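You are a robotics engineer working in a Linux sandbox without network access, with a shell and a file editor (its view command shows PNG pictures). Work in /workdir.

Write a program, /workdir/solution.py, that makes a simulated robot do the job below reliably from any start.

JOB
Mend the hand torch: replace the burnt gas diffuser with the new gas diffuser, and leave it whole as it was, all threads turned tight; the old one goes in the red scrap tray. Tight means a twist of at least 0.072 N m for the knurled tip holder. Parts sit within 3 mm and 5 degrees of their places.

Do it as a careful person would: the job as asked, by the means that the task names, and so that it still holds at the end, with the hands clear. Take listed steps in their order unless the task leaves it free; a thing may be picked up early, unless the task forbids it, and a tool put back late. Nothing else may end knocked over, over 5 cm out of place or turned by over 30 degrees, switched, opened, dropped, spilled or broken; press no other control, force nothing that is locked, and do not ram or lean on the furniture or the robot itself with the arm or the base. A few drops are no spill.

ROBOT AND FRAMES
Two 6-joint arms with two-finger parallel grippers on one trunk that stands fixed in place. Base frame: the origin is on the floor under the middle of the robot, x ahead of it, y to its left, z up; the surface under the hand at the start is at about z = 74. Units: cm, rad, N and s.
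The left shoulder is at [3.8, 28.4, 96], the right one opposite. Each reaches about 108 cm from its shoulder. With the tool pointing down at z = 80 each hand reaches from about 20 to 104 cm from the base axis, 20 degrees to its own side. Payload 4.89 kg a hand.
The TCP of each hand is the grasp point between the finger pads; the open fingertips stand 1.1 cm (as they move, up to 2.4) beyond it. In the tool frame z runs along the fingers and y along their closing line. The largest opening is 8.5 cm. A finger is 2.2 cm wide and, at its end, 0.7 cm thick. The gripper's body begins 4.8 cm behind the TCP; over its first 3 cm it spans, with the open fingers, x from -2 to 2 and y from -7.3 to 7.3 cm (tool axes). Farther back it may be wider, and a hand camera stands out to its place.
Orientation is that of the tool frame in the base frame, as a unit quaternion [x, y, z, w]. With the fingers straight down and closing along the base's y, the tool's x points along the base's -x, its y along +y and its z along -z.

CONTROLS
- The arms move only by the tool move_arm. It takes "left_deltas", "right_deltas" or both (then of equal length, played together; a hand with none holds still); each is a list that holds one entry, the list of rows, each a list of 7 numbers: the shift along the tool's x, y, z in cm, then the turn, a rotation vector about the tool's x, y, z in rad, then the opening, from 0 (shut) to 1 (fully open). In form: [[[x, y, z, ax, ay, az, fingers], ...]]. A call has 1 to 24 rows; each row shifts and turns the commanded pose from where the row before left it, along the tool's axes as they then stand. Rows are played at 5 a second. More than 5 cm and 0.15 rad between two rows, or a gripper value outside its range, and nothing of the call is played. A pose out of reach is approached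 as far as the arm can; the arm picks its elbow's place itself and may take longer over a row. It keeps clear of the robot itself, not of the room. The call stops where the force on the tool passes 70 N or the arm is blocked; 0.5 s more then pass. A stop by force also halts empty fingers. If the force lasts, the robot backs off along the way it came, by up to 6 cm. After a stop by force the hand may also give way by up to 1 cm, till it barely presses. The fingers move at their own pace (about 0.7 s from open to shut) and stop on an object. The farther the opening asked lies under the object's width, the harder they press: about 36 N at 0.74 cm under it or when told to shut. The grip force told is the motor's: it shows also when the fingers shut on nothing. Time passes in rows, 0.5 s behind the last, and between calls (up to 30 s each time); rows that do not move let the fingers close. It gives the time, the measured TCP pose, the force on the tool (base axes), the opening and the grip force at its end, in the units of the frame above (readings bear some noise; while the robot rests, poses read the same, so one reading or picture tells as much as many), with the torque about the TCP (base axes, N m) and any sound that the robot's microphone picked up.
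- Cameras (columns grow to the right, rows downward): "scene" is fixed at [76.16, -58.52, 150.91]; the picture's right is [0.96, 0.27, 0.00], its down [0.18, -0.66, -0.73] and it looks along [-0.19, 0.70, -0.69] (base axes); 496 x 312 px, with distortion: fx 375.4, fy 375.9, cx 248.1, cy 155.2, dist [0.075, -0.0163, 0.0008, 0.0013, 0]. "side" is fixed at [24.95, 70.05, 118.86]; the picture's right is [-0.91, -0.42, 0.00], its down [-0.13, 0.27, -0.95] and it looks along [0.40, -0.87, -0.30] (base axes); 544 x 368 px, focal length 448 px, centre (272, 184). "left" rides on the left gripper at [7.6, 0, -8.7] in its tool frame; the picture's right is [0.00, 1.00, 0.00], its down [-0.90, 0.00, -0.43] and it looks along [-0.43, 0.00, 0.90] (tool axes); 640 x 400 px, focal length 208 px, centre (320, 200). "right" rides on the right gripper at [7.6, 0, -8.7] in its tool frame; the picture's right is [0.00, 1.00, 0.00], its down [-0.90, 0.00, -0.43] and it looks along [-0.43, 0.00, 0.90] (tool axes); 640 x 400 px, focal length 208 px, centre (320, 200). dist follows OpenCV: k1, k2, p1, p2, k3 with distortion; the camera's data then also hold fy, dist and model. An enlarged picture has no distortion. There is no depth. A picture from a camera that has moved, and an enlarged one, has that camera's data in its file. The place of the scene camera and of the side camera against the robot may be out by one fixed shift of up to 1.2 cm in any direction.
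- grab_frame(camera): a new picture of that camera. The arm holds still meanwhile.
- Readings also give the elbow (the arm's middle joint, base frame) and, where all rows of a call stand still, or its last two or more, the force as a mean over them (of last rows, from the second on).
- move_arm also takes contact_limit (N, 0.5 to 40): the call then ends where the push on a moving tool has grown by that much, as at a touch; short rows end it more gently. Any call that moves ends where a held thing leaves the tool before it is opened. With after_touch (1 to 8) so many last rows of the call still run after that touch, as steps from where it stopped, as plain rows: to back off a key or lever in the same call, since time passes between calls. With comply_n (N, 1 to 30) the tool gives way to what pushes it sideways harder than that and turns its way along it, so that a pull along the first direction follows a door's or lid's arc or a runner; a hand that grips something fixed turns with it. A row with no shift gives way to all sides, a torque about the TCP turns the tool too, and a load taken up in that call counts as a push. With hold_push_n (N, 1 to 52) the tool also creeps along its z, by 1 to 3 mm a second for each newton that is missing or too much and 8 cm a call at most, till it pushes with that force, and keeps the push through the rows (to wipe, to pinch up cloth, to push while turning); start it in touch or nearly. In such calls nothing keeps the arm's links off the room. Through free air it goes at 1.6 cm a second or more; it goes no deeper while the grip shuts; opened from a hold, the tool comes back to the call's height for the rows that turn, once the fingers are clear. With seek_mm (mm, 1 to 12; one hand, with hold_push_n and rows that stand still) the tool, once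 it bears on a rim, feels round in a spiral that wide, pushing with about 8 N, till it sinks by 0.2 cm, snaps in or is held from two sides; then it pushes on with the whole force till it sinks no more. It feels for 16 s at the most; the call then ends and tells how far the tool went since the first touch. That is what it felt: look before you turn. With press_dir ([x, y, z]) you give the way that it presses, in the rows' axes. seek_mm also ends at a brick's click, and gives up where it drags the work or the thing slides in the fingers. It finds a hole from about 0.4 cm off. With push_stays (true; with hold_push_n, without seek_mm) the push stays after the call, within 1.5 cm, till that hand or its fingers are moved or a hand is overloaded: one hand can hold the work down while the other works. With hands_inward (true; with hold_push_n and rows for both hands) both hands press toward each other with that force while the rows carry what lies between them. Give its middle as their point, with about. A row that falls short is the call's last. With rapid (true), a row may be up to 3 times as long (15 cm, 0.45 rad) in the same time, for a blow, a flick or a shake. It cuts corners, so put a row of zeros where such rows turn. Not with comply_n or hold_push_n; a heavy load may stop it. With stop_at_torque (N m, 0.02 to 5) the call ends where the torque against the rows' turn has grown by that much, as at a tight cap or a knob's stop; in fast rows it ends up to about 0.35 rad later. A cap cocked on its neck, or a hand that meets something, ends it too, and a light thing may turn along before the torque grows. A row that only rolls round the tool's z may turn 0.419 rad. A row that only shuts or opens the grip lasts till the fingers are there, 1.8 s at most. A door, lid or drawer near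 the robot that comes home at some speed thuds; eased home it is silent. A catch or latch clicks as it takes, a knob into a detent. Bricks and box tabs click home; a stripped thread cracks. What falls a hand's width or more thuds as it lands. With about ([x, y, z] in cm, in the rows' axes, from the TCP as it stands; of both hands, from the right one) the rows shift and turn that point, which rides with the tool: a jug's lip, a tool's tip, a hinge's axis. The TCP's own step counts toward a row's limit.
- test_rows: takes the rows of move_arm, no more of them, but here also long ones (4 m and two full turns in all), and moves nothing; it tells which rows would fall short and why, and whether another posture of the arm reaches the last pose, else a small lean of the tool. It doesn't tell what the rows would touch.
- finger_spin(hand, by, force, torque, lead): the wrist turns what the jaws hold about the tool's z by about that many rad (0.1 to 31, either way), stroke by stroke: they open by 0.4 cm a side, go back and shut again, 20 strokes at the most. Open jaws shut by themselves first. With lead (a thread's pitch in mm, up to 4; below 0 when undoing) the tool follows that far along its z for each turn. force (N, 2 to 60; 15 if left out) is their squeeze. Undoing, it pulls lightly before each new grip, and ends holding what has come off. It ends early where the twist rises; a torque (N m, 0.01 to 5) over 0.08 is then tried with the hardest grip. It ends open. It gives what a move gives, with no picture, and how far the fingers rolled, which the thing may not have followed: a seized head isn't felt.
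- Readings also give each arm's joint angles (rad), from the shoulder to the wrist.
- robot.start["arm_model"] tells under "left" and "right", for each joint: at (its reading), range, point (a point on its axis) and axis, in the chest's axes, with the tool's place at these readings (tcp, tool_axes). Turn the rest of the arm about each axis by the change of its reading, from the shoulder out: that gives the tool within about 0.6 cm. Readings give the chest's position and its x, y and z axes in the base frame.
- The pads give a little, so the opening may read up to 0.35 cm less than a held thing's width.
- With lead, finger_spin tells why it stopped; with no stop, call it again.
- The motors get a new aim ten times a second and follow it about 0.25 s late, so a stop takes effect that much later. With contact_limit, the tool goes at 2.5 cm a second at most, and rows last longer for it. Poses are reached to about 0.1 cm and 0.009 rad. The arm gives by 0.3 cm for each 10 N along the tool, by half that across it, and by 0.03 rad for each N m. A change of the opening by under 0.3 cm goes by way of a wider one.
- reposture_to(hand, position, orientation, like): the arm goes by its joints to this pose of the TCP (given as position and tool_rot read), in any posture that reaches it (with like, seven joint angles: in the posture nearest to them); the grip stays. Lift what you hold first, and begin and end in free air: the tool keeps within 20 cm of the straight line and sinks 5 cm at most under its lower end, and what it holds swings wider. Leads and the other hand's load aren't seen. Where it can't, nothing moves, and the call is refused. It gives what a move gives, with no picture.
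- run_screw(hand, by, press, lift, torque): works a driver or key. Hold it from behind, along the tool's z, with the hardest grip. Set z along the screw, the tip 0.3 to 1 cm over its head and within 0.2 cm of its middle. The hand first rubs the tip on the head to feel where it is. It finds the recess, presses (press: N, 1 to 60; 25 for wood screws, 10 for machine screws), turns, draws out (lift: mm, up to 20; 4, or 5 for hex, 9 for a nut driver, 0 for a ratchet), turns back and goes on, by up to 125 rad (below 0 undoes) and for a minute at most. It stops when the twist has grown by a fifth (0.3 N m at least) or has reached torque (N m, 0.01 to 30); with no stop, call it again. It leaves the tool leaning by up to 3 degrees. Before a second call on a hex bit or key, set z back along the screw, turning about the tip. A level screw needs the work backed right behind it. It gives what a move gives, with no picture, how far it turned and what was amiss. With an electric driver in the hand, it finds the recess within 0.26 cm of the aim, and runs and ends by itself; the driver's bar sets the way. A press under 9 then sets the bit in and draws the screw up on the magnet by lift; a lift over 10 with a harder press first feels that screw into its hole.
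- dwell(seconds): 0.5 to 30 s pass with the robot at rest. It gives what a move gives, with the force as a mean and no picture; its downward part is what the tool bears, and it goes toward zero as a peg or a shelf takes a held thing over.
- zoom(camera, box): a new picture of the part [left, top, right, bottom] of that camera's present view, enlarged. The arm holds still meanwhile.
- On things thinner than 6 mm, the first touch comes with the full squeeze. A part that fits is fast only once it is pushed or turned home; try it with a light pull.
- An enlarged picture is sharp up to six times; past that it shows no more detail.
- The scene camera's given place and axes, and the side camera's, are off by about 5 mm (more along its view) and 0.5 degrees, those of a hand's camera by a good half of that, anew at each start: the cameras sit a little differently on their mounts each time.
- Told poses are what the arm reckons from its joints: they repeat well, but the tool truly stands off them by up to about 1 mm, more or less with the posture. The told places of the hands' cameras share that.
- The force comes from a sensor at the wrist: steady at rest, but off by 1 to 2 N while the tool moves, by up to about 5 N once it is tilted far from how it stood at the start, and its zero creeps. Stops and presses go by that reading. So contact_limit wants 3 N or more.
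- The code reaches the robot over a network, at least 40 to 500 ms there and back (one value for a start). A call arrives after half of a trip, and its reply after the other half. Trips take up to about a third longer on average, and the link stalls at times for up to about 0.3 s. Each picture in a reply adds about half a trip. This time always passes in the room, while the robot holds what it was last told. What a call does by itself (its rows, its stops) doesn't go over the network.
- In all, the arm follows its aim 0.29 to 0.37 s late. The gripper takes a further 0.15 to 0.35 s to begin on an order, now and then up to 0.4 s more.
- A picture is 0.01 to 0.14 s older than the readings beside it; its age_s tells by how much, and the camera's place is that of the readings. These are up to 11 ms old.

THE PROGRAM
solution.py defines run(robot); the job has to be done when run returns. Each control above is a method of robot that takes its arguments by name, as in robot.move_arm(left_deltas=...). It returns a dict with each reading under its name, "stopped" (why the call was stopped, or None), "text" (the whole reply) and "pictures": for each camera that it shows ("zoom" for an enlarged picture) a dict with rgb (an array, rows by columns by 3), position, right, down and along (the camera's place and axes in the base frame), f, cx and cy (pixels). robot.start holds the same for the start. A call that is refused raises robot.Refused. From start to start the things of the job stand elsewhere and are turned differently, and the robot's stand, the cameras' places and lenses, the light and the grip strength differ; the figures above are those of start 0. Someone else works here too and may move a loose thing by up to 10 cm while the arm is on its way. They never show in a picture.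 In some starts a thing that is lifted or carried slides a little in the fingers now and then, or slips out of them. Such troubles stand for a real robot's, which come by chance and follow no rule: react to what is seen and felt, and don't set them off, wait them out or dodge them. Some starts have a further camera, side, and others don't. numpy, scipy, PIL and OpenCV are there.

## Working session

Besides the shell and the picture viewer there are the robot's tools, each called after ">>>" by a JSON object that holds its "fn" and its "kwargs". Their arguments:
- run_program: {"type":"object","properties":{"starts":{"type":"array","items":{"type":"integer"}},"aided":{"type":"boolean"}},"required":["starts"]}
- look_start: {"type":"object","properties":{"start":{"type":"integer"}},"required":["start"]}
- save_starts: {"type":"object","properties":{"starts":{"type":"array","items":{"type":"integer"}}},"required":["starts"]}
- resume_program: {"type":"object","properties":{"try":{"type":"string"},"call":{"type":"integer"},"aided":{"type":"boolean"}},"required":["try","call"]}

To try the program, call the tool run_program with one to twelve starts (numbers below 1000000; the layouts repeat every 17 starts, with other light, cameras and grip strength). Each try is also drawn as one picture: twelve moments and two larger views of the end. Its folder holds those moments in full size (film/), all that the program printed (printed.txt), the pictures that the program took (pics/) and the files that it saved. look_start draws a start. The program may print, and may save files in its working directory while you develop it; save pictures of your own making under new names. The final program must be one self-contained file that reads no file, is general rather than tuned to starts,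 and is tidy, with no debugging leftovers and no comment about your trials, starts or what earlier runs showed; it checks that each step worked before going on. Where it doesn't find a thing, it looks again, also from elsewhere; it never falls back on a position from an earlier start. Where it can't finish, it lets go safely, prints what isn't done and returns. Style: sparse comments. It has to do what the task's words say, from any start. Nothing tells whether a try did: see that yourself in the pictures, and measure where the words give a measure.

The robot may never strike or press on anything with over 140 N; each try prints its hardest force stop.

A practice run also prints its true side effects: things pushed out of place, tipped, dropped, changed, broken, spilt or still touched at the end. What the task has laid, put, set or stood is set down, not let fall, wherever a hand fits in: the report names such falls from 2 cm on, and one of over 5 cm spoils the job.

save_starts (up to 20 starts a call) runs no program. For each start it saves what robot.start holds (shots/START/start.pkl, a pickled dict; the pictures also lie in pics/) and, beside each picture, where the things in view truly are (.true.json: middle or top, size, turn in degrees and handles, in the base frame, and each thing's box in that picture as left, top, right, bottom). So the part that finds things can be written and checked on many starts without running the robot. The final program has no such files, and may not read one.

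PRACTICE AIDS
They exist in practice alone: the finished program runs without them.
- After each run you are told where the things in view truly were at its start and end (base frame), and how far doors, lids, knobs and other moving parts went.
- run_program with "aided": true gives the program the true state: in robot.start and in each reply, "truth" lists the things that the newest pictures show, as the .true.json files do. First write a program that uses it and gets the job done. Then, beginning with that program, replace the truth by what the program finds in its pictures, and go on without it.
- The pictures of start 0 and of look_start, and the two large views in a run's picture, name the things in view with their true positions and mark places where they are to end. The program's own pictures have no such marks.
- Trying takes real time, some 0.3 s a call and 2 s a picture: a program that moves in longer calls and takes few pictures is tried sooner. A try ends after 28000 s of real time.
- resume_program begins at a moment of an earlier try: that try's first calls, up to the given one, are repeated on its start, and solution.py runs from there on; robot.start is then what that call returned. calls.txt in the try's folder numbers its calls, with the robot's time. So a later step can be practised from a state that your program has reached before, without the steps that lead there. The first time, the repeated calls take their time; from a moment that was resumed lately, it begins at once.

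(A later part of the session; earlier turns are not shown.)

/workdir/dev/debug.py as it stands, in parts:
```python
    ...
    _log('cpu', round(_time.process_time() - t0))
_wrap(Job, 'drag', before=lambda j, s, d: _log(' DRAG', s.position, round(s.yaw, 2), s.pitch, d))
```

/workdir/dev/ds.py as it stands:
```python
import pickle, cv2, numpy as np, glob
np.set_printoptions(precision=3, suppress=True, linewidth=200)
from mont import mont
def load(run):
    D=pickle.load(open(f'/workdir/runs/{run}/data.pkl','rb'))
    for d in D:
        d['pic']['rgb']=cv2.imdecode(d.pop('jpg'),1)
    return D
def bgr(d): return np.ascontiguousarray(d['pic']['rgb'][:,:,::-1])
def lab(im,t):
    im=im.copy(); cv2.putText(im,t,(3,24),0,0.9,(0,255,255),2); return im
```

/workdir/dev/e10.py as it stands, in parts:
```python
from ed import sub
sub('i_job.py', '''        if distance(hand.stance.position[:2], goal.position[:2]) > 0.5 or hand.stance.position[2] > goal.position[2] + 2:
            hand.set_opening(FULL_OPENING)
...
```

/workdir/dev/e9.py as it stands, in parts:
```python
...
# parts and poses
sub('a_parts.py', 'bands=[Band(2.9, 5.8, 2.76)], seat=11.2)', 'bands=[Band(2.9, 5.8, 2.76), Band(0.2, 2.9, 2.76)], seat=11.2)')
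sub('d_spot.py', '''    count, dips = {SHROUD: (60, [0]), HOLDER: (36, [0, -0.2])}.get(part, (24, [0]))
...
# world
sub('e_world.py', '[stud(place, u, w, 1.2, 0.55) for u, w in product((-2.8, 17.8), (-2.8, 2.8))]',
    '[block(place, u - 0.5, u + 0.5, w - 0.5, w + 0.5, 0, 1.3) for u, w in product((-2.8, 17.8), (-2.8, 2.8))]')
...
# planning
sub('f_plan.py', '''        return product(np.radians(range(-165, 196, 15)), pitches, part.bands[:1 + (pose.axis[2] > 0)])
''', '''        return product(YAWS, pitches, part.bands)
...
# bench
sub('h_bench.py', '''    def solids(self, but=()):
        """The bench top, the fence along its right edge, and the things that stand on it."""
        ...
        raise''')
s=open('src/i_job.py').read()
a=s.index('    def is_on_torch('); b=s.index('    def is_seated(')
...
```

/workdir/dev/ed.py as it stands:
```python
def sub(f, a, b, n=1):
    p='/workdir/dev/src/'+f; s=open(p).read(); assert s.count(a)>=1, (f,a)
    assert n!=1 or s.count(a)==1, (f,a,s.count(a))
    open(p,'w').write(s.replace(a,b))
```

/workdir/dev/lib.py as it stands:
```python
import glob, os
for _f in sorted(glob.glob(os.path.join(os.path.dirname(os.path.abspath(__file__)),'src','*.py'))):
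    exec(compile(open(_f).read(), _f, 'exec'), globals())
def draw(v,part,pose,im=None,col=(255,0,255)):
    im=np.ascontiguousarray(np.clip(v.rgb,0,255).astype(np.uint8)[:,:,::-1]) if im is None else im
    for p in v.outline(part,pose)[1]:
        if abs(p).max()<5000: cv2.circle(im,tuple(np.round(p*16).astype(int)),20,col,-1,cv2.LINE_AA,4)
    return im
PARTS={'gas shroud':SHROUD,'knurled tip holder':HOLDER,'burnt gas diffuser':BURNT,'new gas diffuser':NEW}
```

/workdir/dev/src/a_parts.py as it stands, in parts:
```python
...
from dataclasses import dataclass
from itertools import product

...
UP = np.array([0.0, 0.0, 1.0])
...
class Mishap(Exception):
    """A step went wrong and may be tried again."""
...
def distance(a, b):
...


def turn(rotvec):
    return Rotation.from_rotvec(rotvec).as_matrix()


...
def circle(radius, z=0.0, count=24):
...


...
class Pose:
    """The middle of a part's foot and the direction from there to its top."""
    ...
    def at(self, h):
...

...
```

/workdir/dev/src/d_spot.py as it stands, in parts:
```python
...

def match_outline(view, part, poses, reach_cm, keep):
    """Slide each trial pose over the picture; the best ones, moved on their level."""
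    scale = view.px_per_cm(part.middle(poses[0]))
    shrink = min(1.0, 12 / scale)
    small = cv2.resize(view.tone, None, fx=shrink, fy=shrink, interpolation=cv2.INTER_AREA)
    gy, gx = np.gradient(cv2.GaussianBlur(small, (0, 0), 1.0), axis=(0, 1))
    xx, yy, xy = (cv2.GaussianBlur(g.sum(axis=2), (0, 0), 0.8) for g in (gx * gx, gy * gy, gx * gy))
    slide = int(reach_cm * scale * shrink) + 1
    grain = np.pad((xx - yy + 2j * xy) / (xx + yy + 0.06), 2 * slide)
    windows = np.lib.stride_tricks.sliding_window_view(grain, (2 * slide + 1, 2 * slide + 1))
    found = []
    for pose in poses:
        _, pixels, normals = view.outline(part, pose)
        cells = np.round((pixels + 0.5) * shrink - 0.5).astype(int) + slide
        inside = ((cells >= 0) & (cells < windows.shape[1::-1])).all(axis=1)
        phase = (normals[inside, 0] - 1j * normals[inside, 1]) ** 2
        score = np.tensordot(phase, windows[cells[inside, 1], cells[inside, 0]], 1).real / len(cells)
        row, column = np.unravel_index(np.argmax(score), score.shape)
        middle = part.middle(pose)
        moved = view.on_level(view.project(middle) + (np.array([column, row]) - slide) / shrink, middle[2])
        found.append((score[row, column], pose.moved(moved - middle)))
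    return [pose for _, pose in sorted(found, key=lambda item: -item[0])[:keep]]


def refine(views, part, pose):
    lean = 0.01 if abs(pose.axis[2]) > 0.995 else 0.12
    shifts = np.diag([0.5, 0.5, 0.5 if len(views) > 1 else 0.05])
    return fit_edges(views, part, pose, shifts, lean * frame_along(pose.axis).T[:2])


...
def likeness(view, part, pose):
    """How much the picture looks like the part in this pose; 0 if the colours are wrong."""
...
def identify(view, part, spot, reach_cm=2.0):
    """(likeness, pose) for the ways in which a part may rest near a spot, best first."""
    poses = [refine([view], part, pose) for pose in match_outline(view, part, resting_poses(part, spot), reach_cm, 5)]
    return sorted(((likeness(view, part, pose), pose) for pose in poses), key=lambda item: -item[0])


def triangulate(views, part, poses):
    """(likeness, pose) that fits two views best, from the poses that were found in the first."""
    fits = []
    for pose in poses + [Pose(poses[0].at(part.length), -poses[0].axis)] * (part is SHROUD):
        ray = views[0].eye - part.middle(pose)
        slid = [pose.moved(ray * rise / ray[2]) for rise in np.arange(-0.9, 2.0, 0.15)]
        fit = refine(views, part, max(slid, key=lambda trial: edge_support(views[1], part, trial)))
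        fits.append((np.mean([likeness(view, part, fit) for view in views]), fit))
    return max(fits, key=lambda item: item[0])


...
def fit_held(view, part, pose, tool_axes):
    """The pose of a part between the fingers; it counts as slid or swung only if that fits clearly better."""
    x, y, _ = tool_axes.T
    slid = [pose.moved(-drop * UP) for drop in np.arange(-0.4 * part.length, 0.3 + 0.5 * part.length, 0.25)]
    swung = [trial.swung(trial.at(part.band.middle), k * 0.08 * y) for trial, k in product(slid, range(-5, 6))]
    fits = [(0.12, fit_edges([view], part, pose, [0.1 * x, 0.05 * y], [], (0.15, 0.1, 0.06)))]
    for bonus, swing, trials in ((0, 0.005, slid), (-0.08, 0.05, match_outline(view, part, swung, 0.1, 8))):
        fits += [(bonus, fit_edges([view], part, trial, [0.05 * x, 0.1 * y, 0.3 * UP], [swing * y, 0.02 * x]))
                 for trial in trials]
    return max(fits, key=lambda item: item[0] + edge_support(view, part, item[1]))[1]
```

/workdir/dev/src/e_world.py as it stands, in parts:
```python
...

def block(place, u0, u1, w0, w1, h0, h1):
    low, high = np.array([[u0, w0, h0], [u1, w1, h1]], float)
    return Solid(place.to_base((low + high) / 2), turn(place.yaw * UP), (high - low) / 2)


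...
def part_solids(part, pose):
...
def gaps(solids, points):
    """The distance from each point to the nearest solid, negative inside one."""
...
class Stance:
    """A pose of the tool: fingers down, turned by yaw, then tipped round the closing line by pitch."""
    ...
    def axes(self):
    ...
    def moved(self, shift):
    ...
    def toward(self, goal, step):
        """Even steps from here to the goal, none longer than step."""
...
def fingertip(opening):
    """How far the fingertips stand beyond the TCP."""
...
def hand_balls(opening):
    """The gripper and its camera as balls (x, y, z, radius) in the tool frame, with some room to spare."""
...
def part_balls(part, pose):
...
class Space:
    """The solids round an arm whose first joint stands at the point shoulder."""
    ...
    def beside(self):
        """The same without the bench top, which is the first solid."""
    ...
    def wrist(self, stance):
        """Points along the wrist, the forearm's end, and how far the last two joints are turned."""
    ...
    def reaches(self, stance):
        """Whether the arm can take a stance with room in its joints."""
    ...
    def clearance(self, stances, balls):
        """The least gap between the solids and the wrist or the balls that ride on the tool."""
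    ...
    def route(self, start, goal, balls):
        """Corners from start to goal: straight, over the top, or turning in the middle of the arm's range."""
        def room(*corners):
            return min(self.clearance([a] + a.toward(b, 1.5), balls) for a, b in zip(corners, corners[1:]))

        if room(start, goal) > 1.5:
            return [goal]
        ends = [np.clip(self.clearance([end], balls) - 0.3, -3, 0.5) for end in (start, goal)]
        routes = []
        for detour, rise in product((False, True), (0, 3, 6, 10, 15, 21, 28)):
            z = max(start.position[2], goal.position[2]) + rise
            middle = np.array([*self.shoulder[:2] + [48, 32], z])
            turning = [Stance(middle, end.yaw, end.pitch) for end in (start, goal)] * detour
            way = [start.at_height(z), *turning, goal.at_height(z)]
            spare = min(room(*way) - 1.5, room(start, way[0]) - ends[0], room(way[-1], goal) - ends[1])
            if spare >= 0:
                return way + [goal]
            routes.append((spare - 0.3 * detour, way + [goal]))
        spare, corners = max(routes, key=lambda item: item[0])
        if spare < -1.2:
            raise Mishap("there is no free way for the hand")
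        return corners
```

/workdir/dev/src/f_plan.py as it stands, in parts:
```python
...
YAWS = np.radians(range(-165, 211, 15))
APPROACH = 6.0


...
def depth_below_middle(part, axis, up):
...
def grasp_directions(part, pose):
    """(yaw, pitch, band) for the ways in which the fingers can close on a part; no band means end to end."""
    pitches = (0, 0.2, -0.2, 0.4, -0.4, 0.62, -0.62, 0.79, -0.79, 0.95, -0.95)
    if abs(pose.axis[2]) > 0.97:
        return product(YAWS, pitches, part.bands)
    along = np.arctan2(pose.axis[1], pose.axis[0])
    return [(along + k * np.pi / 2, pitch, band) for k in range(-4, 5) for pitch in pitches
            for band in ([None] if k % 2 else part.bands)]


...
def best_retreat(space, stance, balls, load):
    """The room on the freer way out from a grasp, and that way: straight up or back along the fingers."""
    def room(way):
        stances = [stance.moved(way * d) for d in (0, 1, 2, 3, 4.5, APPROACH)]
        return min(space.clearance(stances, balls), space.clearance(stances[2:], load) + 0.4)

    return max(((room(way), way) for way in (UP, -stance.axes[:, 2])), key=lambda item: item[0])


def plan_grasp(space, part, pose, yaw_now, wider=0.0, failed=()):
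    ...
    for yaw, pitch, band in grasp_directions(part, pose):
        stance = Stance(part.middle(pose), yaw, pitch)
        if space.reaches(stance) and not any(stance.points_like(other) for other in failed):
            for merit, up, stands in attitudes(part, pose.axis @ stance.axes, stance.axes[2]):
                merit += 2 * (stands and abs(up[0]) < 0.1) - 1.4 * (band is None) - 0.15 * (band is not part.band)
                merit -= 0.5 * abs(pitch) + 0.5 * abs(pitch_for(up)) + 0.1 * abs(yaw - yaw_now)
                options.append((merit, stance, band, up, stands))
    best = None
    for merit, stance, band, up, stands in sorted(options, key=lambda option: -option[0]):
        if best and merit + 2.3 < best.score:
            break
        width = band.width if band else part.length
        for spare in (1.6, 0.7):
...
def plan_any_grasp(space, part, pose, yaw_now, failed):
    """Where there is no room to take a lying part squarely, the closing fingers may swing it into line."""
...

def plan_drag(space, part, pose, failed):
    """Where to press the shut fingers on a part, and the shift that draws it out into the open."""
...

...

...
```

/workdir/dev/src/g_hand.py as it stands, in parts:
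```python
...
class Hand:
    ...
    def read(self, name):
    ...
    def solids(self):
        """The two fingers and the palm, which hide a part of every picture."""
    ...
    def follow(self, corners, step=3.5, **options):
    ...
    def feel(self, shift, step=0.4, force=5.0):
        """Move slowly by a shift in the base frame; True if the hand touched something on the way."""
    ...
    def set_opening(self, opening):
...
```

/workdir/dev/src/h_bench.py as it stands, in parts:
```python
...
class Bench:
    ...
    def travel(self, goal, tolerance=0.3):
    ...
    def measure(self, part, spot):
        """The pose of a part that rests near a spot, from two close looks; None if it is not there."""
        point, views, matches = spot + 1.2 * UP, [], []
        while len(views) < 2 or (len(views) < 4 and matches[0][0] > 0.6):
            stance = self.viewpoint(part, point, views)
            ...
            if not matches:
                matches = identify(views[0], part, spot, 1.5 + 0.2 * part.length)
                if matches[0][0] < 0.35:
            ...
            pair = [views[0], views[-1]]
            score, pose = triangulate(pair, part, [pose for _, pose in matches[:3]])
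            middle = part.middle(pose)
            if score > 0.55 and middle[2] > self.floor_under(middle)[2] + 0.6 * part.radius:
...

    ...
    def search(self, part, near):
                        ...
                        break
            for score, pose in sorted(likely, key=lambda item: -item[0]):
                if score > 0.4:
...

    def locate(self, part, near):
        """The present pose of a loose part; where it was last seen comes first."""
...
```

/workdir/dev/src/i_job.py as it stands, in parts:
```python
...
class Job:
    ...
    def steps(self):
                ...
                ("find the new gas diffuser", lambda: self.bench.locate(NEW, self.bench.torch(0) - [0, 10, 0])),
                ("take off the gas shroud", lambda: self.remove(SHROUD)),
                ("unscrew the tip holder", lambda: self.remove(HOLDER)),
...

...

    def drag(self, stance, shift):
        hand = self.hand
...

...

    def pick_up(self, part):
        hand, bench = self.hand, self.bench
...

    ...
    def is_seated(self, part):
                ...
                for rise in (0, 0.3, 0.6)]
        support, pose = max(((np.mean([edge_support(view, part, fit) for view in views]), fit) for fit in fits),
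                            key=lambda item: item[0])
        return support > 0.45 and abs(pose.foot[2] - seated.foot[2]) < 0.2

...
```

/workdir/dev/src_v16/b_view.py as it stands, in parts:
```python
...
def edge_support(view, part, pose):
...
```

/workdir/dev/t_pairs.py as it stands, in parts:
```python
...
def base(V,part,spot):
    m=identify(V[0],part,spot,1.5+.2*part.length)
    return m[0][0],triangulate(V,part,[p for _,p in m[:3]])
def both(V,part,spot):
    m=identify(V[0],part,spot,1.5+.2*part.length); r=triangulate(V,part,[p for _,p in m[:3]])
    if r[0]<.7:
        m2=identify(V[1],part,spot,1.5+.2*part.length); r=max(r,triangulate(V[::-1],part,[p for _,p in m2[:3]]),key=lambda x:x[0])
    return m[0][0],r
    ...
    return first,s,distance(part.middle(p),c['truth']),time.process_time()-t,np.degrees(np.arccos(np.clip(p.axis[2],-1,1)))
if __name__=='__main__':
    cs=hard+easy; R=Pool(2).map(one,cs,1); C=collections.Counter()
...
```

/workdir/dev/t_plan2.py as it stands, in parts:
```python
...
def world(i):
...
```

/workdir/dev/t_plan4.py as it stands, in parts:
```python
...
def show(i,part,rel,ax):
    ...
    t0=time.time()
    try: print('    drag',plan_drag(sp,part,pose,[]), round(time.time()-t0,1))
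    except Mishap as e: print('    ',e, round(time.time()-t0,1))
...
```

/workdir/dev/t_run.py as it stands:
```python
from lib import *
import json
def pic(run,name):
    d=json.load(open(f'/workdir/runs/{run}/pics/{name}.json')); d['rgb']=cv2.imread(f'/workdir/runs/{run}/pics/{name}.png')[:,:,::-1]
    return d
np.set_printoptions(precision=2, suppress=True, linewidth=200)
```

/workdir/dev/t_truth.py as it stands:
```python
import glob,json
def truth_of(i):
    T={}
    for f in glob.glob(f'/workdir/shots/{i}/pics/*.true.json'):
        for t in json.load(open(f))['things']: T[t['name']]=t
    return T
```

View /tmp/m.png

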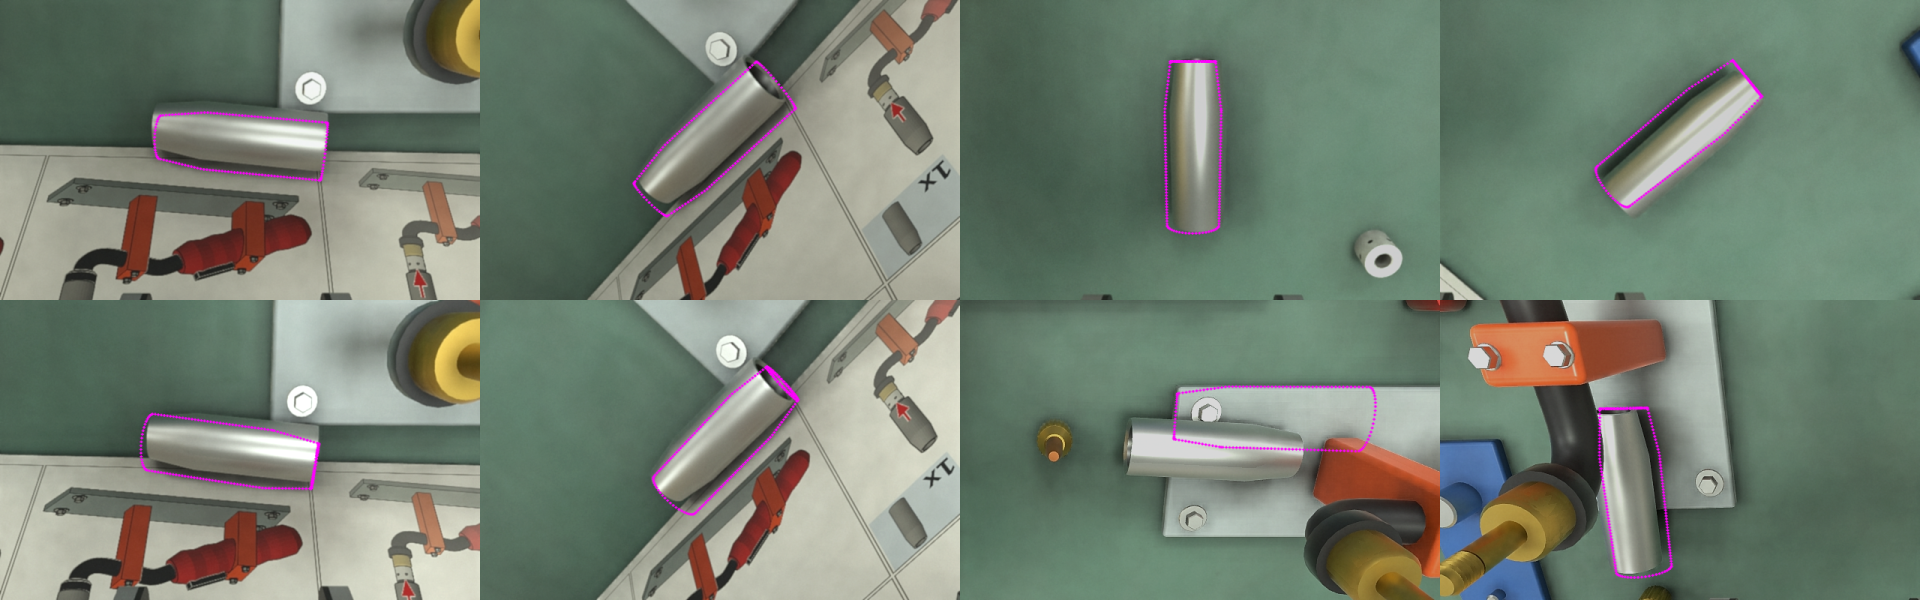

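```bash
cd /workdir/dev; cat > t_var.py <<'E'
from t_pairs import *
import t_pairs, lib, inspect
src=open('src/d_spot.py').read(); a=src.index('def match_outline'); b=src.index('def refine(')
f=src[a:b]; v=sys.argv[2]
old='np.gradient(cv2.GaussianBlur(small, (0, 0), 1.0), axis=(0, 1))'
if v.startswith('dog'):
    _,s1,s2,k,px=v.split(','); f=f.replace(old,f'np.gradient(cv2.GaussianBlur(small, (0, 0), {s1}) - cv2.GaussianBlur(small, (0, 0), {s2}), axis=(0, 1))').replace('0.06',k).replace('12 / scale',px+' / scale')
exec(f,lib.__dict__)
if __name__=='__main__':
    cs=[c for c in hard+easy if c['part']=='gas shroud' or len(sys.argv)>3]; R=Pool(2).map(one,cs,1); C=collections.Counter()
    for c,(first,s,err,t,tilt) in zip(cs,R):
        there=distance(c['truth'][:2],c['spot'][:2])<3.5
        C[(c['part'][-8:],'there' if there else 'absent','acc' if s>.55 else 'rej','ok' if err<.3 else 'off')]+=1
    print(v,dict(C),'first',round(np.mean([r[0] for r,c in zip(R,cs) if distance(c['truth'][:2],c['spot'][:2])<3.5]),2),'cpu',round(np.mean([r[3] for r in R]),1))
E
for v in dog,0.7,2.0,0.02,12 dog,0.8,2.0,0.01,20 dog,0.7,1.4,0.005,16 ; do python3 t_var.py base $v; done
```

```text
dog,0.7,2.0,0.02,12 {('s shroud', 'there', 'acc', 'ok'): 42, ('s shroud', 'there', 'rej', 'off'): 6, ('s shroud', 'absent', 'rej', 'off'): 21, ('s shroud', 'there', 'rej', 'ok'): 1} first 0.72 cpu 1.4
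dog,0.8,2.0,0.01,20 {('s shroud', 'there', 'acc', 'ok'): 47, ('s shroud', 'absent', 'rej', 'off'): 21, ('s shroud', 'there', 'rej', 'off'): 1, ('s shroud', 'there', 'rej', 'ok'): 1} first 0.74 cpu 4.0
dog,0.7,1.4,0.005,16 {('s shroud', 'there', 'acc', 'ok'): 47, ('s shroud', 'absent', 'rej', 'off'): 21, ('s shroud', 'there', 'rej', 'off'): 1, ('s shroud', 'there', 'rej', 'ok'): 1} first 0.75 cpu 2.2
```

```bash
cd /workdir/dev; cat t_held.py | head -30; python3 t_held.py > /tmp/held_before.txt 2>&1; tail -12 /tmp/held_before.txt; python3 - <<'E'
from ed import sub
sub('d_spot.py','''    shrink = min(1.0, 12 / scale)
''','''    shrink = min(1.0, 16 / scale)
''')
sub('d_spot.py','''    gy, gx = np.gradient(cv2.GaussianBlur(small, (0, 0), 1.0), axis=(0, 1))
''','''    sharp = cv2.GaussianBlur(small, (0, 0), 0.7) - cv2.GaussianBlur(small, (0, 0), 1.4)
    gy, gx = np.gradient(sharp, axis=(0, 1))
''')
sub('d_spot.py','(xx + yy + 0.06)','(xx + yy + 0.005)')
E
python3 t_pairs.py base v; python3 t_held.py > /tmp/held_after.txt 2>&1; tail -12 /tmp/held_after.txt
```

```text
from t_run import *
import pickle,time,sys
BY={p.name:p for p in (SHROUD,HOLDER,NEW,BURNT)}
rng=np.random.default_rng(0)
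for d in pickle.load(open('held.pkl','rb')):
    part=BY[d['part']]; v=View(pic(d['run'],d['pic']),d['mount']); axes=d['axes']
    mid,ax=d['mid'],d['axis']
    if d['run']=='015_start3' and d['n']>546:
        mid=d['truth']+2.3*UP; ax=UP
    line=f"{d['run']} {d['n']} {d['part'][:8]}"
    for drop in (0,rng.uniform(0.2,0.4*part.length)):
        if drop and d['n']>=546: continue
        pose=Pose(mid+drop*UP-part.length/2*ax,ax)
        t=time.time(); f=fit_held(v,part,pose,axes)
        line+=f" | drop {drop:.2f} sup {edge_support(v,part,f):.2f} err {(part.middle(f)-d['truth'])@axes} sw {distance(f.axis,ax):.2f}"
    print(line,round(time.time()-t,1))
    cv2.imwrite(f"/tmp/h_{d['run']}_{d['n']}.jpg",draw(v,part,f))
015_start3 546 gas shro | drop 0.00 sup 0.91 err [-0.06 -0.17  0.08] sw 0.03 2.6
015_start3 559 gas shro | drop 0.00 sup 0.90 err [-0.04 -0.15  0.04] sw 0.01 2.6
015_start3 572 gas shro | drop 0.00 sup 0.88 err [-0.04 -0.11  0.02] sw 0.01 2.7
015_start3 584 gas shro | drop 0.00 sup 0.76 err [-0.06 -0.15  0.03] sw 0.01 2.7
015_start3 595 gas shro | drop 0.00 sup 0.78 err [ 0.03 -0.06  0.04] sw 0.01 2.7
015_start3 606 gas shro | drop 0.00 sup 0.81 err [-0.05 -0.14  0.06] sw 0.02 2.7
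015_start7 42 gas shro | drop 0.00 sup 0.68 err [ 0.09 -0.02  0.02] sw 0.00 | drop 3.00 sup 0.72 err [ 0.03 -0.02  0.07] sw 0.00 2.7
015_start7 67 tip hold | drop 0.00 sup 0.85 err [-0.01 -0.03  0.17] sw 0.02 | drop 0.73 sup 0.85 err [-0.01 -0.03  0.16] sw 0.02 1.7
015_start7 90 burnt ga | drop 0.00 sup 0.72 err [ 0.1  -0.04  0.06] sw 0.00 | drop 0.54 sup 0.79 err [-0.03 -0.03  0.28] sw 0.01 0.9
015_start7 116 new gas  | drop 0.00 sup 0.71 err [ 0.12 -0.1   0.01] sw 0.00 | drop 0.39 sup 0.75 err [ 0.01 -0.08  0.18] sw 0.00 0.9
015_start7 144 tip hold | drop 0.00 sup 0.75 err [ 0.14 -0.04 -0.1 ] sw 0.00 | drop 1.07 sup 0.83 err [-0.   -0.04  0.04] sw 0.00 1.6
015_start7 180 gas shro | drop 0.00 sup 0.59 err [ 0.11 -0.05 -0.01] sw 0.00 | drop 1.21 sup 0.69 err [-0.   -0.05  0.07] sw 0.00 2.4
017_start12 322 gas shroud 0.58 0.43 err 0.36 tilt 94 89
017_start12 330 gas shroud 0.56 0.45 err 0.15 tilt 85 89
017_start4 406 new gas diffuser 0.49 0.49 err 3.83 tilt 103 0
017_start7 579 tip holder 0.57 0.44 err 0.14 tilt 107 120
017_start7 631 tip holder 0.57 0.44 err 0.17 tilt 108 120
('burnt gas diffuser', 'there', 'acc', 'ok') 4
('gas shroud', 'absent', 'rej', 'off') 21
('gas shroud', 'there', 'acc', 'ok') 47
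('gas shroud', 'there', 'rej', 'off') 1
('gas shroud', 'there', 'rej', 'ok') 1
('new gas diffuser', 'absent', 'rej', 'off') 16
('new gas diffuser', 'there', 'acc', 'ok') 9
('new gas diffuser', 'there', 'rej', 'off') 1
('tip holder', 'there', 'acc', 'ok') 19
('tip holder', 'there', 'rej', 'ok') 2
cpu 1.8692775482314046
015_start3 546 gas shro | drop 0.00 sup 0.91 err [-0.06 -0.17  0.08] sw 0.03 2.1
015_start3 559 gas shro | drop 0.00 sup 0.90 err [-0.04 -0.15  0.04] sw 0.01 2.6
015_start3 572 gas shro | drop 0.00 sup 0.88 err [-0.04 -0.11  0.02] sw 0.01 2.2
015_start3 584 gas shro | drop 0.00 sup 0.76 err [-0.06 -0.15  0.03] sw 0.01 2.1
015_start3 595 gas shro | drop 0.00 sup 0.78 err [ 0.03 -0.06  0.04] sw 0.01 2.2
015_start3 606 gas shro | drop 0.00 sup 0.81 err [-0.05 -0.14  0.06] sw 0.02 2.5
015_start7 42 gas shro | drop 0.00 sup 0.68 err [ 0.09 -0.02  0.02] sw 0.00 | drop 3.00 sup 0.72 err [ 0.03 -0.02  0.07] sw 0.00 2.5
015_start7 67 tip hold | drop 0.00 sup 0.85 err [-0.01 -0.03  0.17] sw 0.02 | drop 0.73 sup 0.85 err [-0.01 -0.03  0.16] sw 0.02 1.5
015_start7 90 burnt ga | drop 0.00 sup 0.72 err [ 0.1  -0.04  0.06] sw 0.00 | drop 0.54 sup 0.79 err [-0.03 -0.03  0.28] sw 0.01 0.8
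015_start7 116 new gas  | drop 0.00 sup 0.71 err [ 0.12 -0.1   0.01] sw 0.00 | drop 0.39 sup 0.75 err [ 0.01 -0.08  0.18] sw 0.00 0.8
015_start7 144 tip hold | drop 0.00 sup 0.75 err [ 0.14 -0.04 -0.1 ] sw 0.00 | drop 1.07 sup 0.83 err [-0.   -0.04  0.04] sw 0.00 1.4
015_start7 180 gas shro | drop 0.00 sup 0.59 err [ 0.11 -0.05 -0.01] sw 0.00 | drop 1.21 sup 0.69 err [-0.   -0.05  0.07] sw 0.00 2.4
```

```bash
cd /workdir/dev; diff <(cut -c1-200 /tmp/held_before.txt | sed 's/ [0-9.]*$//') <(cut -c1-200 /tmp/held_after.txt | sed 's/ [0-9.]*$//') | head -20; cat >> t_pairs.py <<'E'
E
python3 - <<'E'
s=open('t_pairs.py').read()
s=s.replace("def both(","def five(V,part,spot):\n    m=identify(V[0],part,spot,1.5+.2*part.length)\n    return m[0][0],triangulate(V,part,[p for _,p in m])\ndef both(")
open('t_pairs.py','w').write(s)
E
python3 t_pairs.py five v; python3 t_pairs.py both v
```

```text
19c19
< 015_start3 159 new gas  | drop 0.00 sup 0.79 err [ 0.05  0.08 -0.01] sw 0.00 | drop 0.38 sup 0.93 err [-0.06  0.1   0.33] sw 0.10
---
> 015_start3 159 new gas  | drop 0.00 sup 0.79 err [ 0.05  0.08 -0.01] sw 0.00 | drop 0.38 sup 0.93 err [-0.06  0.1   0.32] sw 0.10
017_start12 322 gas shroud 0.58 0.43 err 0.28 tilt 101 89
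017_start12 330 gas shroud 0.56 0.45 err 0.15 tilt 85 89
017_start4 406 new gas diffuser 0.49 0.49 err 3.83 tilt 103 0
017_start7 579 tip holder 0.57 0.44 err 0.14 tilt 107 120
017_start7 631 tip holder 0.57 0.44 err 0.17 tilt 108 120
('burnt gas diffuser', 'there', 'acc', 'ok') 4
('gas shroud', 'absent', 'rej', 'off') 21
('gas shroud', 'there', 'acc', 'ok') 47
('gas shroud', 'there', 'rej', 'ok') 2
('new gas diffuser', 'absent', 'rej', 'off') 16
('new gas diffuser', 'there', 'acc', 'ok') 9
('new gas diffuser', 'there', 'rej', 'off') 1
('tip holder', 'there', 'acc', 'ok') 19
('tip holder', 'there', 'rej', 'ok') 2
cpu 1.9997201312561983
017_start4 406 new gas diffuser 0.49 0.49 err 3.83 tilt 103 0
('burnt gas diffuser', 'there', 'acc', 'ok') 4
('gas shroud', 'absent', 'rej', 'off') 21
('gas shroud', 'there', 'acc', 'ok') 49
('new gas diffuser', 'absent', 'rej', 'off') 16
('new gas diffuser', 'there', 'acc', 'ok') 9
('new gas diffuser', 'there', 'rej', 'off') 1
('tip holder', 'there', 'acc', 'ok') 21
cpu 2.866458840181818
```

```bash
cd /workdir/dev; cat > e11.py <<'E'
from ed import sub
s=open('src/f_plan.py').read()
a=s.index('def plan_drag(')
s=s[:a]+'''def nudge_points(part, pose, way):
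    """(point for the fingertips, whether it lies on the part): behind it to push, or on its back to roll it."""
    middle, along = part.middle(pose), min(abs(way @ pose.axis), 0.999) + 1e-6
    extent = min(part.radius / np.sqrt(1 - along ** 2), part.length / 2 / along)
    bottom = middle - depth_below_middle(part, pose.axis, UP) * UP
    points = [(bottom + rise * part.radius * UP - (extent + back) * way, False)
              for rise, back in product((0.6, 1.3), (1.2, 2.2))]
    if abs(pose.axis[2]) < 0.5 and along < 0.55:
        points += [(pose.at(band.middle) + 0.5 * band.width * (0.6 * UP - 0.5 * way), True) for band in part.bands]
    return points


def plan_nudges(space, part, pose):
    """Stances for the shut fingers, each with a shift that brings a part out into the open; the best first."""
    body, balls = part_balls(part, pose), hand_balls(0)
    itself = Space(part_solids(part, pose), space.shoulder)

    def room(shift):
        return gaps(space.beside.solids, body[:, :3] + shift) - body[:, 3]

    def options(way):
        for (point, on_part), pitch, yaw in product(nudge_points(part, pose, way), PITCHES, sorted(YAWS[1::2], key=abs)):
            stance = Stance(point, yaw, pitch)
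            stance = stance.moved(-stance.axes @ [-1.1 * np.sign(pitch), 0, fingertip(0)])
            descent = [stance.moved(rise * UP) for rise in (0, 1, 2, 4, APPROACH)]
            if space.reaches(stance) and (on_part or itself.clearance(descent, balls) > 0.25):
                if space.clearance(descent + stance.toward(stance.moved(NUDGE * way), 1.0), balls) > 0.2:
                    yield stance, NUDGE * way

    ways = [way for way in circle(1, count=12) if min(room(d * way).min() for d in (0.4, 1, 2)) > min(room(0).min(), 0) - 0.2]
    for way in sorted(ways, key=lambda way: 0.2 * distance(pose.foot + 3 * way, space.shoulder) - room(3 * way + UP).mean()):
        yield from islice(options(way), 1)
    raise Mishap(f"the fingers find no room round the {part.name}")
'''
open('src/f_plan.py','w').write(s)
sub('f_plan.py','APPROACH = 6.0\n','PITCHES = (0, 0.2, -0.2, 0.4, -0.4, 0.62, -0.62, 0.79, -0.79, 0.95, -0.95)\nAPPROACH = 6.0\nNUDGE = 4.0\n')
sub('f_plan.py','    pitches = (0, 0.2, -0.2, 0.4, -0.4, 0.62, -0.62, 0.79, -0.79, 0.95, -0.95)\n','')
sub('f_plan.py','product(YAWS, pitches, part.bands)','product(YAWS, PITCHES, part.bands)')
sub('f_plan.py','for pitch in pitches','for pitch in PITCHES')
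sub('a_parts.py','from itertools import product','from itertools import islice, product')
s=open('src/i_job.py').read()
a=s.index('    def drag('); b=s.index('    def pick_up(')
s=s[:a]+'''    def nudge(self, stance, shift):
        hand = self.hand
        hand.set_opening(0)
        self.bench.travel(stance.moved(APPROACH * UP), 0.1)
        if hand.feel(-APPROACH * UP, 0.3, 4):
            hand.follow([hand.stance.moved(-0.25 * UP)])
        hand.feel(shift, 0.3, 15)
        hand.feel(APPROACH * UP, 0.5, 15)

    def find_grasp(self, part):
        """Locate a part and choose a grasp; one that is hemmed in is first nudged out into the open."""
        bench, nudges = self.bench, None
        for _ in range(6):
            before = bench.poses.get(part)
            pose = bench.locate(part, self.hand.stance.position)
            space, middle = bench.space(but=[part]), part.middle(pose)
            if before is None or distance(part.middle(before), middle) > 0.5:
                self.failed, nudges = [], None
            space.solids = [solid for solid in space.solids if not solid.is_peg_in(middle)]
            grasp = plan_any_grasp(space, part, pose, self.hand.stance.yaw, self.failed)
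            if grasp:
                return pose, space, grasp
            nudges = nudges or plan_nudges(space, part, pose)
            self.nudge(*next(nudges))
        raise Mishap(f"the {part.name} is hemmed in")

'''+s[b:]
open('src/i_job.py','w').write(s)
sub('e_world.py','''

def block(place''','''
    def is_peg_in(self, point):
        return self.radius > 0 and distance(self.centre[:2], point[:2]) < 0.5


def block(place''')
sub('d_spot.py','''def triangulate(views, part, poses):
    """(likeness, pose) that fits two views best, from the poses that were found in the first."""
    fits = []
''','''def triangulate(views, part, matches):
    """(likeness, pose) that fits two views best, from the matches that were found in the first."""
    poses, fits = [pose for _, pose in matches[:3]], []
''')
sub('h_bench.py','''        point, views, matches = spot + 1.2 * UP, [], []
''','''        point, reach, views, matches = spot + 1.2 * UP, 1.5 + 0.2 * part.length, [], []
''')
sub('h_bench.py','identify(views[0], part, spot, 1.5 + 0.2 * part.length)','identify(views[0], part, spot, reach)')
sub('h_bench.py','''            score, pose = triangulate(pair, part, [pose for _, pose in matches[:3]])
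''','''            score, pose = triangulate(pair, part, matches)
            if score < 0.7:
                score, pose = highest([(score, pose), triangulate(pair[::-1], part, identify(pair[1], part, spot, reach))])
''')
sub('a_parts.py','''def turn(rotvec):''','''def highest(scored):
    """The tuple with the highest score; the score comes first in each."""
    return max(scored, key=lambda item: item[0])


def ranked(scored):
    return sorted(scored, key=lambda item: -item[0])


def turn(rotvec):''')
sub('d_spot.py','sorted(found, key=lambda item: -item[0])[:keep]','ranked(found)[:keep]')
sub('d_spot.py','sorted(((likeness(view, part, pose), pose) for pose in poses), key=lambda item: -item[0])','ranked((likeness(view, part, pose), pose) for pose in poses)')
sub('d_spot.py','max(fits, key=lambda item: item[0])\n','highest(fits)\n')
sub('d_spot.py','max(fits, key=lambda item: item[0] + edge_support(view, part, item[1]))[1]','highest((bonus + edge_support(view, part, fit), fit) for bonus, fit in fits)[1]')
sub('e_world.py','max(routes, key=lambda item: item[0])','highest(routes)')
sub('f_plan.py','max(((room(way), way) for way in (UP, -stance.axes[:, 2])), key=lambda item: item[0])','highest((room(way), way) for way in (UP, -stance.axes[:, 2]))')
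sub('f_plan.py','sorted(options, key=lambda option: -option[0])','ranked(options)')
sub('h_bench.py','sorted(likely, key=lambda item: -item[0])','ranked(likely)')
sub('i_job.py','''max(((np.mean([edge_support(view, part, fit) for view in views]), fit) for fit in fits),
                            key=lambda item: item[0])''','highest((np.mean([edge_support(view, part, fit) for view in views]), fit) for fit in fits)')
E
python3 e11.py; sed -i "s/_wrap(Job, 'drag'/_wrap(Job, 'nudge'/; s/ DRAG/ NUDGE/" debug.py; sed -i "s/plan_drag(sp,part,pose,\[\])/next(plan_nudges(sp,part,pose))/" t_plan4.py; sed -i 's/triangulate(V,part,\[p for _,p in m\[:3\]\])/triangulate(V,part,m)/g; s/\[p for _,p in m2\[:3\]\]/m2/' t_pairs.py; python3 t_plan4.py | grep -v "^[0-9]"; ./build.sh debug.py resume.py
```

```text
    drag (Stance(position=array([61.141,  1.161, 77.977]), yaw=np.float64(0.5235987755982988), pitch=-0.79), array([ 2.   , -3.464,  0.   ])) 2.0
     the fingers find no room round the new gas diffuser 3.1
    drag (Stance(position=array([ 69.835, -17.885,  77.171]), yaw=np.float64(-2.0943951023931953), pitch=0.79), array([0., 4., 0.])) 3.0
    drag (Stance(position=array([79.044, -2.884, 78.027]), yaw=np.float64(1.5707963267948966), pitch=-0.79), array([-3.464,  2.   ,  0.   ])) 4.1
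    drag (Stance(position=array([76.999, -3.538, 78.864]), yaw=np.float64(1.0471975511965976), pitch=-0.62), array([-2.   , -3.464,  0.   ])) 1.8
    drag (Stance(position=array([91.787,  1.656, 77.878]), yaw=np.float64(-2.0943951023931953), pitch=0.62), array([-4.,  0.,  0.])) 0.5
    drag (Stance(position=array([28.339, -4.321, 77.179]), yaw=np.float64(-1.5707963267948966), pitch=0.2), array([-3.464, -2.   ,  0.   ])) 0.0
1717 ../solution.py
```

>>> {"fn": "resume_program", "kwargs": {"try": "017_start10", "call": 577, "aided": true}}

```text
start 10: the program ran to its end; ended at 2403 s after 331 calls; force stops 0; side effects: none; picture: runs/021_start10/film.png
truly, at the start (base frame, cm): new gas diffuser middle [45.0, -0.8, 75.0], turned -167.0 degrees; gas shroud middle [65.5, -5.0, 89.2], turned -90.0 degrees; red scrap tray top [53.7, 7.0, 74.4], turned -90.0 degrees; leaflet middle [80.7, -13.9, 87.3], turned -91.0 degrees
truly, at the end (base frame, cm): new gas diffuser middle [45.9, -6.0, 75.0], turned -67.0 degrees; knurled tip holder middle [46.0, -34.0, 76.1], turned 3.0 degrees; gas shroud middle [70.8, -3.3, 75.3], turned 177.0 degrees; burnt gas diffuser middle [53.4, 6.9, 75.4], turned -90.0 degrees; red scrap tray top [53.7, 7.0, 74.4], turned -90.0 degrees; leaflet middle [81.3, -13.9, 87.3], turned -92.0 degrees
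] [-0.03 -1.   -0.  ]
[2157 #272]  triangulate gas shroud 0.77 [70.86 -6.49 75.43] [-0.02 -1.   -0.  ] truth (array([70.8, -6.5, 75.3]), 90)
[2157 #272] located gas shroud [70.86 -6.49 75.43] [-0.02 -1.   -0.  ]
[2157 #272]  NUDGE [ 70.4  -13.5   77.35] -2.09 0.79 [0. 4. 0.]
Trouble: the gas shroud is hemmed in.
[2195 #280]   identify gas shroud [70.86 -6.49 74.12] 0.77 [70.88 -3.25 75.49] [-0.05 -1.    0.01]
[2199 #282]  triangulate gas shroud 0.8 [70.88 -3.24 75.48] [-0.05 -1.    0.  ] truth (array([70.8, -3.3, 75.3]), 90)
[2199 #282] located gas shroud [70.88 -3.24 75.48] [-0.05 -1.    0.  ]
[2199 #282]  NUDGE [70.88  2.97 77.33] 0.0 0 [-0. -4.  0.]
[2226 #289]   identify gas shroud [70.88 -3.24 74.12] 0.78 [70.88 -6.29 75.47] [-0.03 -1.    0.01]
[2230 #291]  triangulate gas shroud 0.75 [70.88 -6.31 75.42] [-0.02 -1.   -0.  ] truth (array([70.8, -6.3, 75.3]), 90)
[2230 #291] located gas shroud [70.88 -6.31 75.42] [-0.02 -1.   -0.  ]
[2230 #291]  NUDGE [ 70.42 -13.32  77.34] -2.09 0.79 [0. 4. 0.]
[2261 #297]   identify gas shroud [70.88 -6.31 74.12] 0.61 [70.74 -3.12 76.28] [-0.09 -0.98  0.17]
[2265 #299]  triangulate gas shroud 0.77 [70.92 -3.22 75.41] [-0.05 -1.    0.  ] truth (array([70.8, -3.2, 75.3]), 90)
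[2265 #299] located gas shroud [70.92 -3.22 75.41] [-0.05 -1.    0.  ]
[2265 #299]  NUDGE [70.92  2.99 77.26] 0.0 0 [-0. -4.  0.]
[2292 #305]   identify gas shroud [70.92 -3.22 74.12] 0.77 [70.87 -6.3  75.47] [-0.02 -1.   -0.  ]
[2296 #307]  triangulate gas shroud 0.73 [70.88 -6.34 75.35] [-0.02 -1.   -0.  ] truth (array([70.8, -6.3, 75.3]), 90)
[2296 #307] located gas shroud [70.88 -6.34 75.35] [-0.02 -1.   -0.  ]
[2296 #307]  NUDGE [ 70.23 -13.68  77.08] -2.09 0.95 [0. 4. 0.]
[2329 #314]   identify gas shroud [70.88 -6.34 74.12] 0.62 [70.73 -3.11 76.3 ] [-0.09 -0.98  0.16]
[2332 #316]  triangulate gas shroud 0.73 [70.91 -3.27 75.38] [-0.05 -1.    0.  ] truth (array([70.8, -3.3, 75.3]), 90)
[2332 #316] located gas shroud [70.91 -3.27 75.38] [-0.05 -1.    0.  ]
[2332 #316]  NUDGE [70.91  2.93 78.18] 0.0 0 [-0. -4.  0.]
[2361 #322]   identify gas shroud [70.91 -3.27 74.12] 0.77 [70.87 -6.43 75.51] [-0.03 -1.   -0.01]
[2365 #324]  triangulate gas shroud 0.76 [70.88 -6.47 75.41] [-0.03 -1.   -0.  ] truth (array([70.8, -6.5, 75.3]), 90)
[2365 #324] located gas shroud [70.88 -6.47 75.41] [-0.03 -1.   -0.  ]
[2365 #324]  NUDGE [ 70.42 -13.48  77.33] -2.09 0.79 [0. 4. 0.]
Trouble: the gas shroud is hemmed in.
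RESULT False 1284.9
[2399 #330] STEP <lambda>
```

>>> {"fn": "resume_program", "kwargs": {"try": "017_start7", "call": 166, "aided": true}}

```text
start 7: the program ran to its end; ended at 534 s after 52 calls; force stops 0; side effects: none; picture: runs/022_start7/film.png
truly, at the start (base frame, cm): new gas diffuser middle [63.9, -13.6, 75.8], turned 28.0 degrees; gas shroud middle [75.5, 0.0, 89.2], turned -90.0 degrees; red scrap tray top [63.7, 12.0, 74.4], turned -90.0 degrees; scrap tray middle [63.7, 12.0, 75.2], turned -90.0 degrees
truly, at the end (base frame, cm): new gas diffuser middle [81.7, 11.5, 75.0], turned 106.0 degrees; knurled tip holder middle [56.0, -10.0, 76.1], turned -63.0 degrees; gas shroud middle [74.0, -11.9, 78.0], turned -90.0 degrees; burnt gas diffuser middle [63.6, 11.9, 75.4], turned -89.0 degrees; red scrap tray top [63.7, 12.0, 74.4], turned -90.0 degrees
CASE 017_start7 166 new gas diffuser
[405 #7]  grip new gas diffuser False 1.16 0.0 at [75.41 -0.07 89.6 ] -0.0 0.0 held 
[410 #11]   look {'cradle': (75.4, -0.1, 90), 'tray': (63.6, 12.0, 90), 'peg plate': (64.8, -9.2, 90), 'leaflet': (82.6, -1.7, -1)}
[410 #12]   identify new gas diffuser [81.   11.25 74.03] 0.75 [81.58 11.4  75.03] [-0.01  0.    1.  ]
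[415 #14]   identify new gas diffuser [81.58 11.4  74.03] 0.88 [81.58 11.45 75.02] [-0. -0.  1.]
[418 #16]  triangulate new gas diffuser 0.83 [81.59 11.46 75.01] [-0.01 -0.01  1.  ] truth (array([81.7, 11.5, 75. ]), 0)
[418 #16] located new gas diffuser [81.59 11.46 75.01] [0. 0. 1.]
Trouble: the fingers find no room round the new gas diffuser.
[432 #20]   identify new gas diffuser [81.59 11.46 74.03] 0.89 [81.61 11.48 75.02] [-0.01 -0.    1.  ]
[439 #23]  triangulate new gas diffuser 0.81 [81.57 11.45 75.09] [-0.01  0.    1.  ] truth (array([81.7, 11.5, 75. ]), 0)
[439 #23] located new gas diffuser [81.57 11.45 75.09] [0. 0. 1.]
Trouble: the fingers find no room round the new gas diffuser.
[452 #27]   identify new gas diffuser [81.57 11.45 74.03] 0.84 [81.56 11.41 75.01] [-0.  0.  1.]
[459 #30]  triangulate new gas diffuser 0.82 [81.54 11.43 75.1 ] [-0.  0.  1.] truth (array([81.7, 11.5, 75. ]), 0)
[459 #30] located new gas diffuser [81.54 11.43 75.1 ] [0. 0. 1.]
Trouble: the fingers find no room round the new gas diffuser.
[472 #34]   identify new gas diffuser [81.54 11.43 74.03] 0.85 [81.61 11.47 75.02] [-0.01 -0.    1.  ]
[479 #37]  triangulate new gas diffuser 0.78 [81.58 11.44 75.06] [-0.  0.  1.] truth (array([81.7, 11.5, 75. ]), 0)
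[479 #37] located new gas diffuser [81.58 11.44 75.06] [0. 0. 1.]
Trouble: the fingers find no room round the new gas diffuser.
[492 #41]   identify new gas diffuser [81.58 11.44 74.03] 0.87 [81.57 11.44 75.02] [-0.  0.  1.]
[499 #44]  triangulate new gas diffuser 0.85 [81.57 11.45 75.05] [-0.  0.  1.] truth (array([81.7, 11.5, 75. ]), 0)
[499 #44] located new gas diffuser [81.57 11.45 75.05] [0. 0. 1.]
Trouble: the fingers find no room round the new gas diffuser.
[512 #47]   identify new gas diffuser [81.57 11.45 74.03] 0.87 [81.58 11.47 75.03] [-0.01 -0.    1.  ]
[519 #50]  triangulate new gas diffuser 0.84 [81.55 11.44 75.09] [-0.  0.  1.] truth (array([81.7, 11.5, 75. ]), 0)
[519 #50] located new gas diffuser [81.55 11.44 75.09] [0. 0. 1.]
Trouble: the fingers find no room round the new gas diffuser.
RESULT False 136.10000000000002
[530 #51] STEP <lambda>
```

```bash
cd /workdir/dev; cat > t_dbg.py <<'E'
from t_plan2 import *
sp,S,T=world(7); m=S+[6.2,11.5,1.0]; pose=Pose(m-UP,UP); print(S,sp.solids[-1])
for yaw,pitch in ((0,-.2),(0,-.4),(.26,-.2),(.52,-.2),(-.26,-.2),(np.pi,.4),(np.pi+.26,.4),(np.pi,.2)):
    st=Stance(m+1.7*UP,yaw,pitch); b=hand_balls(2.65); P=st.position+b[:,:3]@st.axes.T
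    g=np.array([gaps([s],P)-b[:,3] for s in sp.solids[1:]]); i,j=np.unravel_index(g.argmin(),g.shape)
    print(round(yaw,2),pitch,'reach',sp.reaches(st),round(distance(sp.wrist(st)[1],sp.shoulder),1),'gap',g.min().round(2),'solid',(sp.solids[1+i].centre-S).round(1),'ball',b[j])
E
python3 t_dbg.py
```

```text
[75.5  0.  74. ] Solid(centre=array([94.736, -1.134, 84.617]), axes=array([[ 0.895,  0.032,  0.446],
       [-0.029,  0.999, -0.014],
       [-0.446,  0.   ,  0.895]]), half=array([ 6.  , 21.  , 14.85]), radius=0.2)
0 -0.2 reach True 78.0 gap 0.1 solid [19.2 -1.1 10.6] ball [-0.72  -1.705  1.942  0.38 ]
0 -0.4 reach True 74.7 gap -0.22 solid [ 0.  15.   3.9] ball [ 0.5    5.009 -4.982  1.25 ]
0.26 -0.2 reach True 77.4 gap -0.67 solid [ 0.  15.   3.9] ball [ 0.5    5.009 -4.982  1.25 ]
0.52 -0.2 reach True 77.1 gap -1.57 solid [ 0.  15.   3.9] ball [ 0.5    5.009 -4.982  1.25 ]
-0.26 -0.2 reach True 78.8 gap -0.23 solid [0. 5. 5.] ball [ 0.5   -5.865 -7.05   1.25 ]
3.14 0.4 reach True 74.7 gap -0.63 solid [ 0.  14.2  5.2] ball [-4.3  0.  -9.3  2.3]
3.4 0.4 reach False 73.6 gap -1.53 solid [ 0.  15.   3.9] ball [-0.5   -5.009 -4.982  1.25 ]
3.14 0.2 reach True 78.0 gap -1.06 solid [19.2 -1.1 10.6] ball [  8.5   0.  -10.    2.8]
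```

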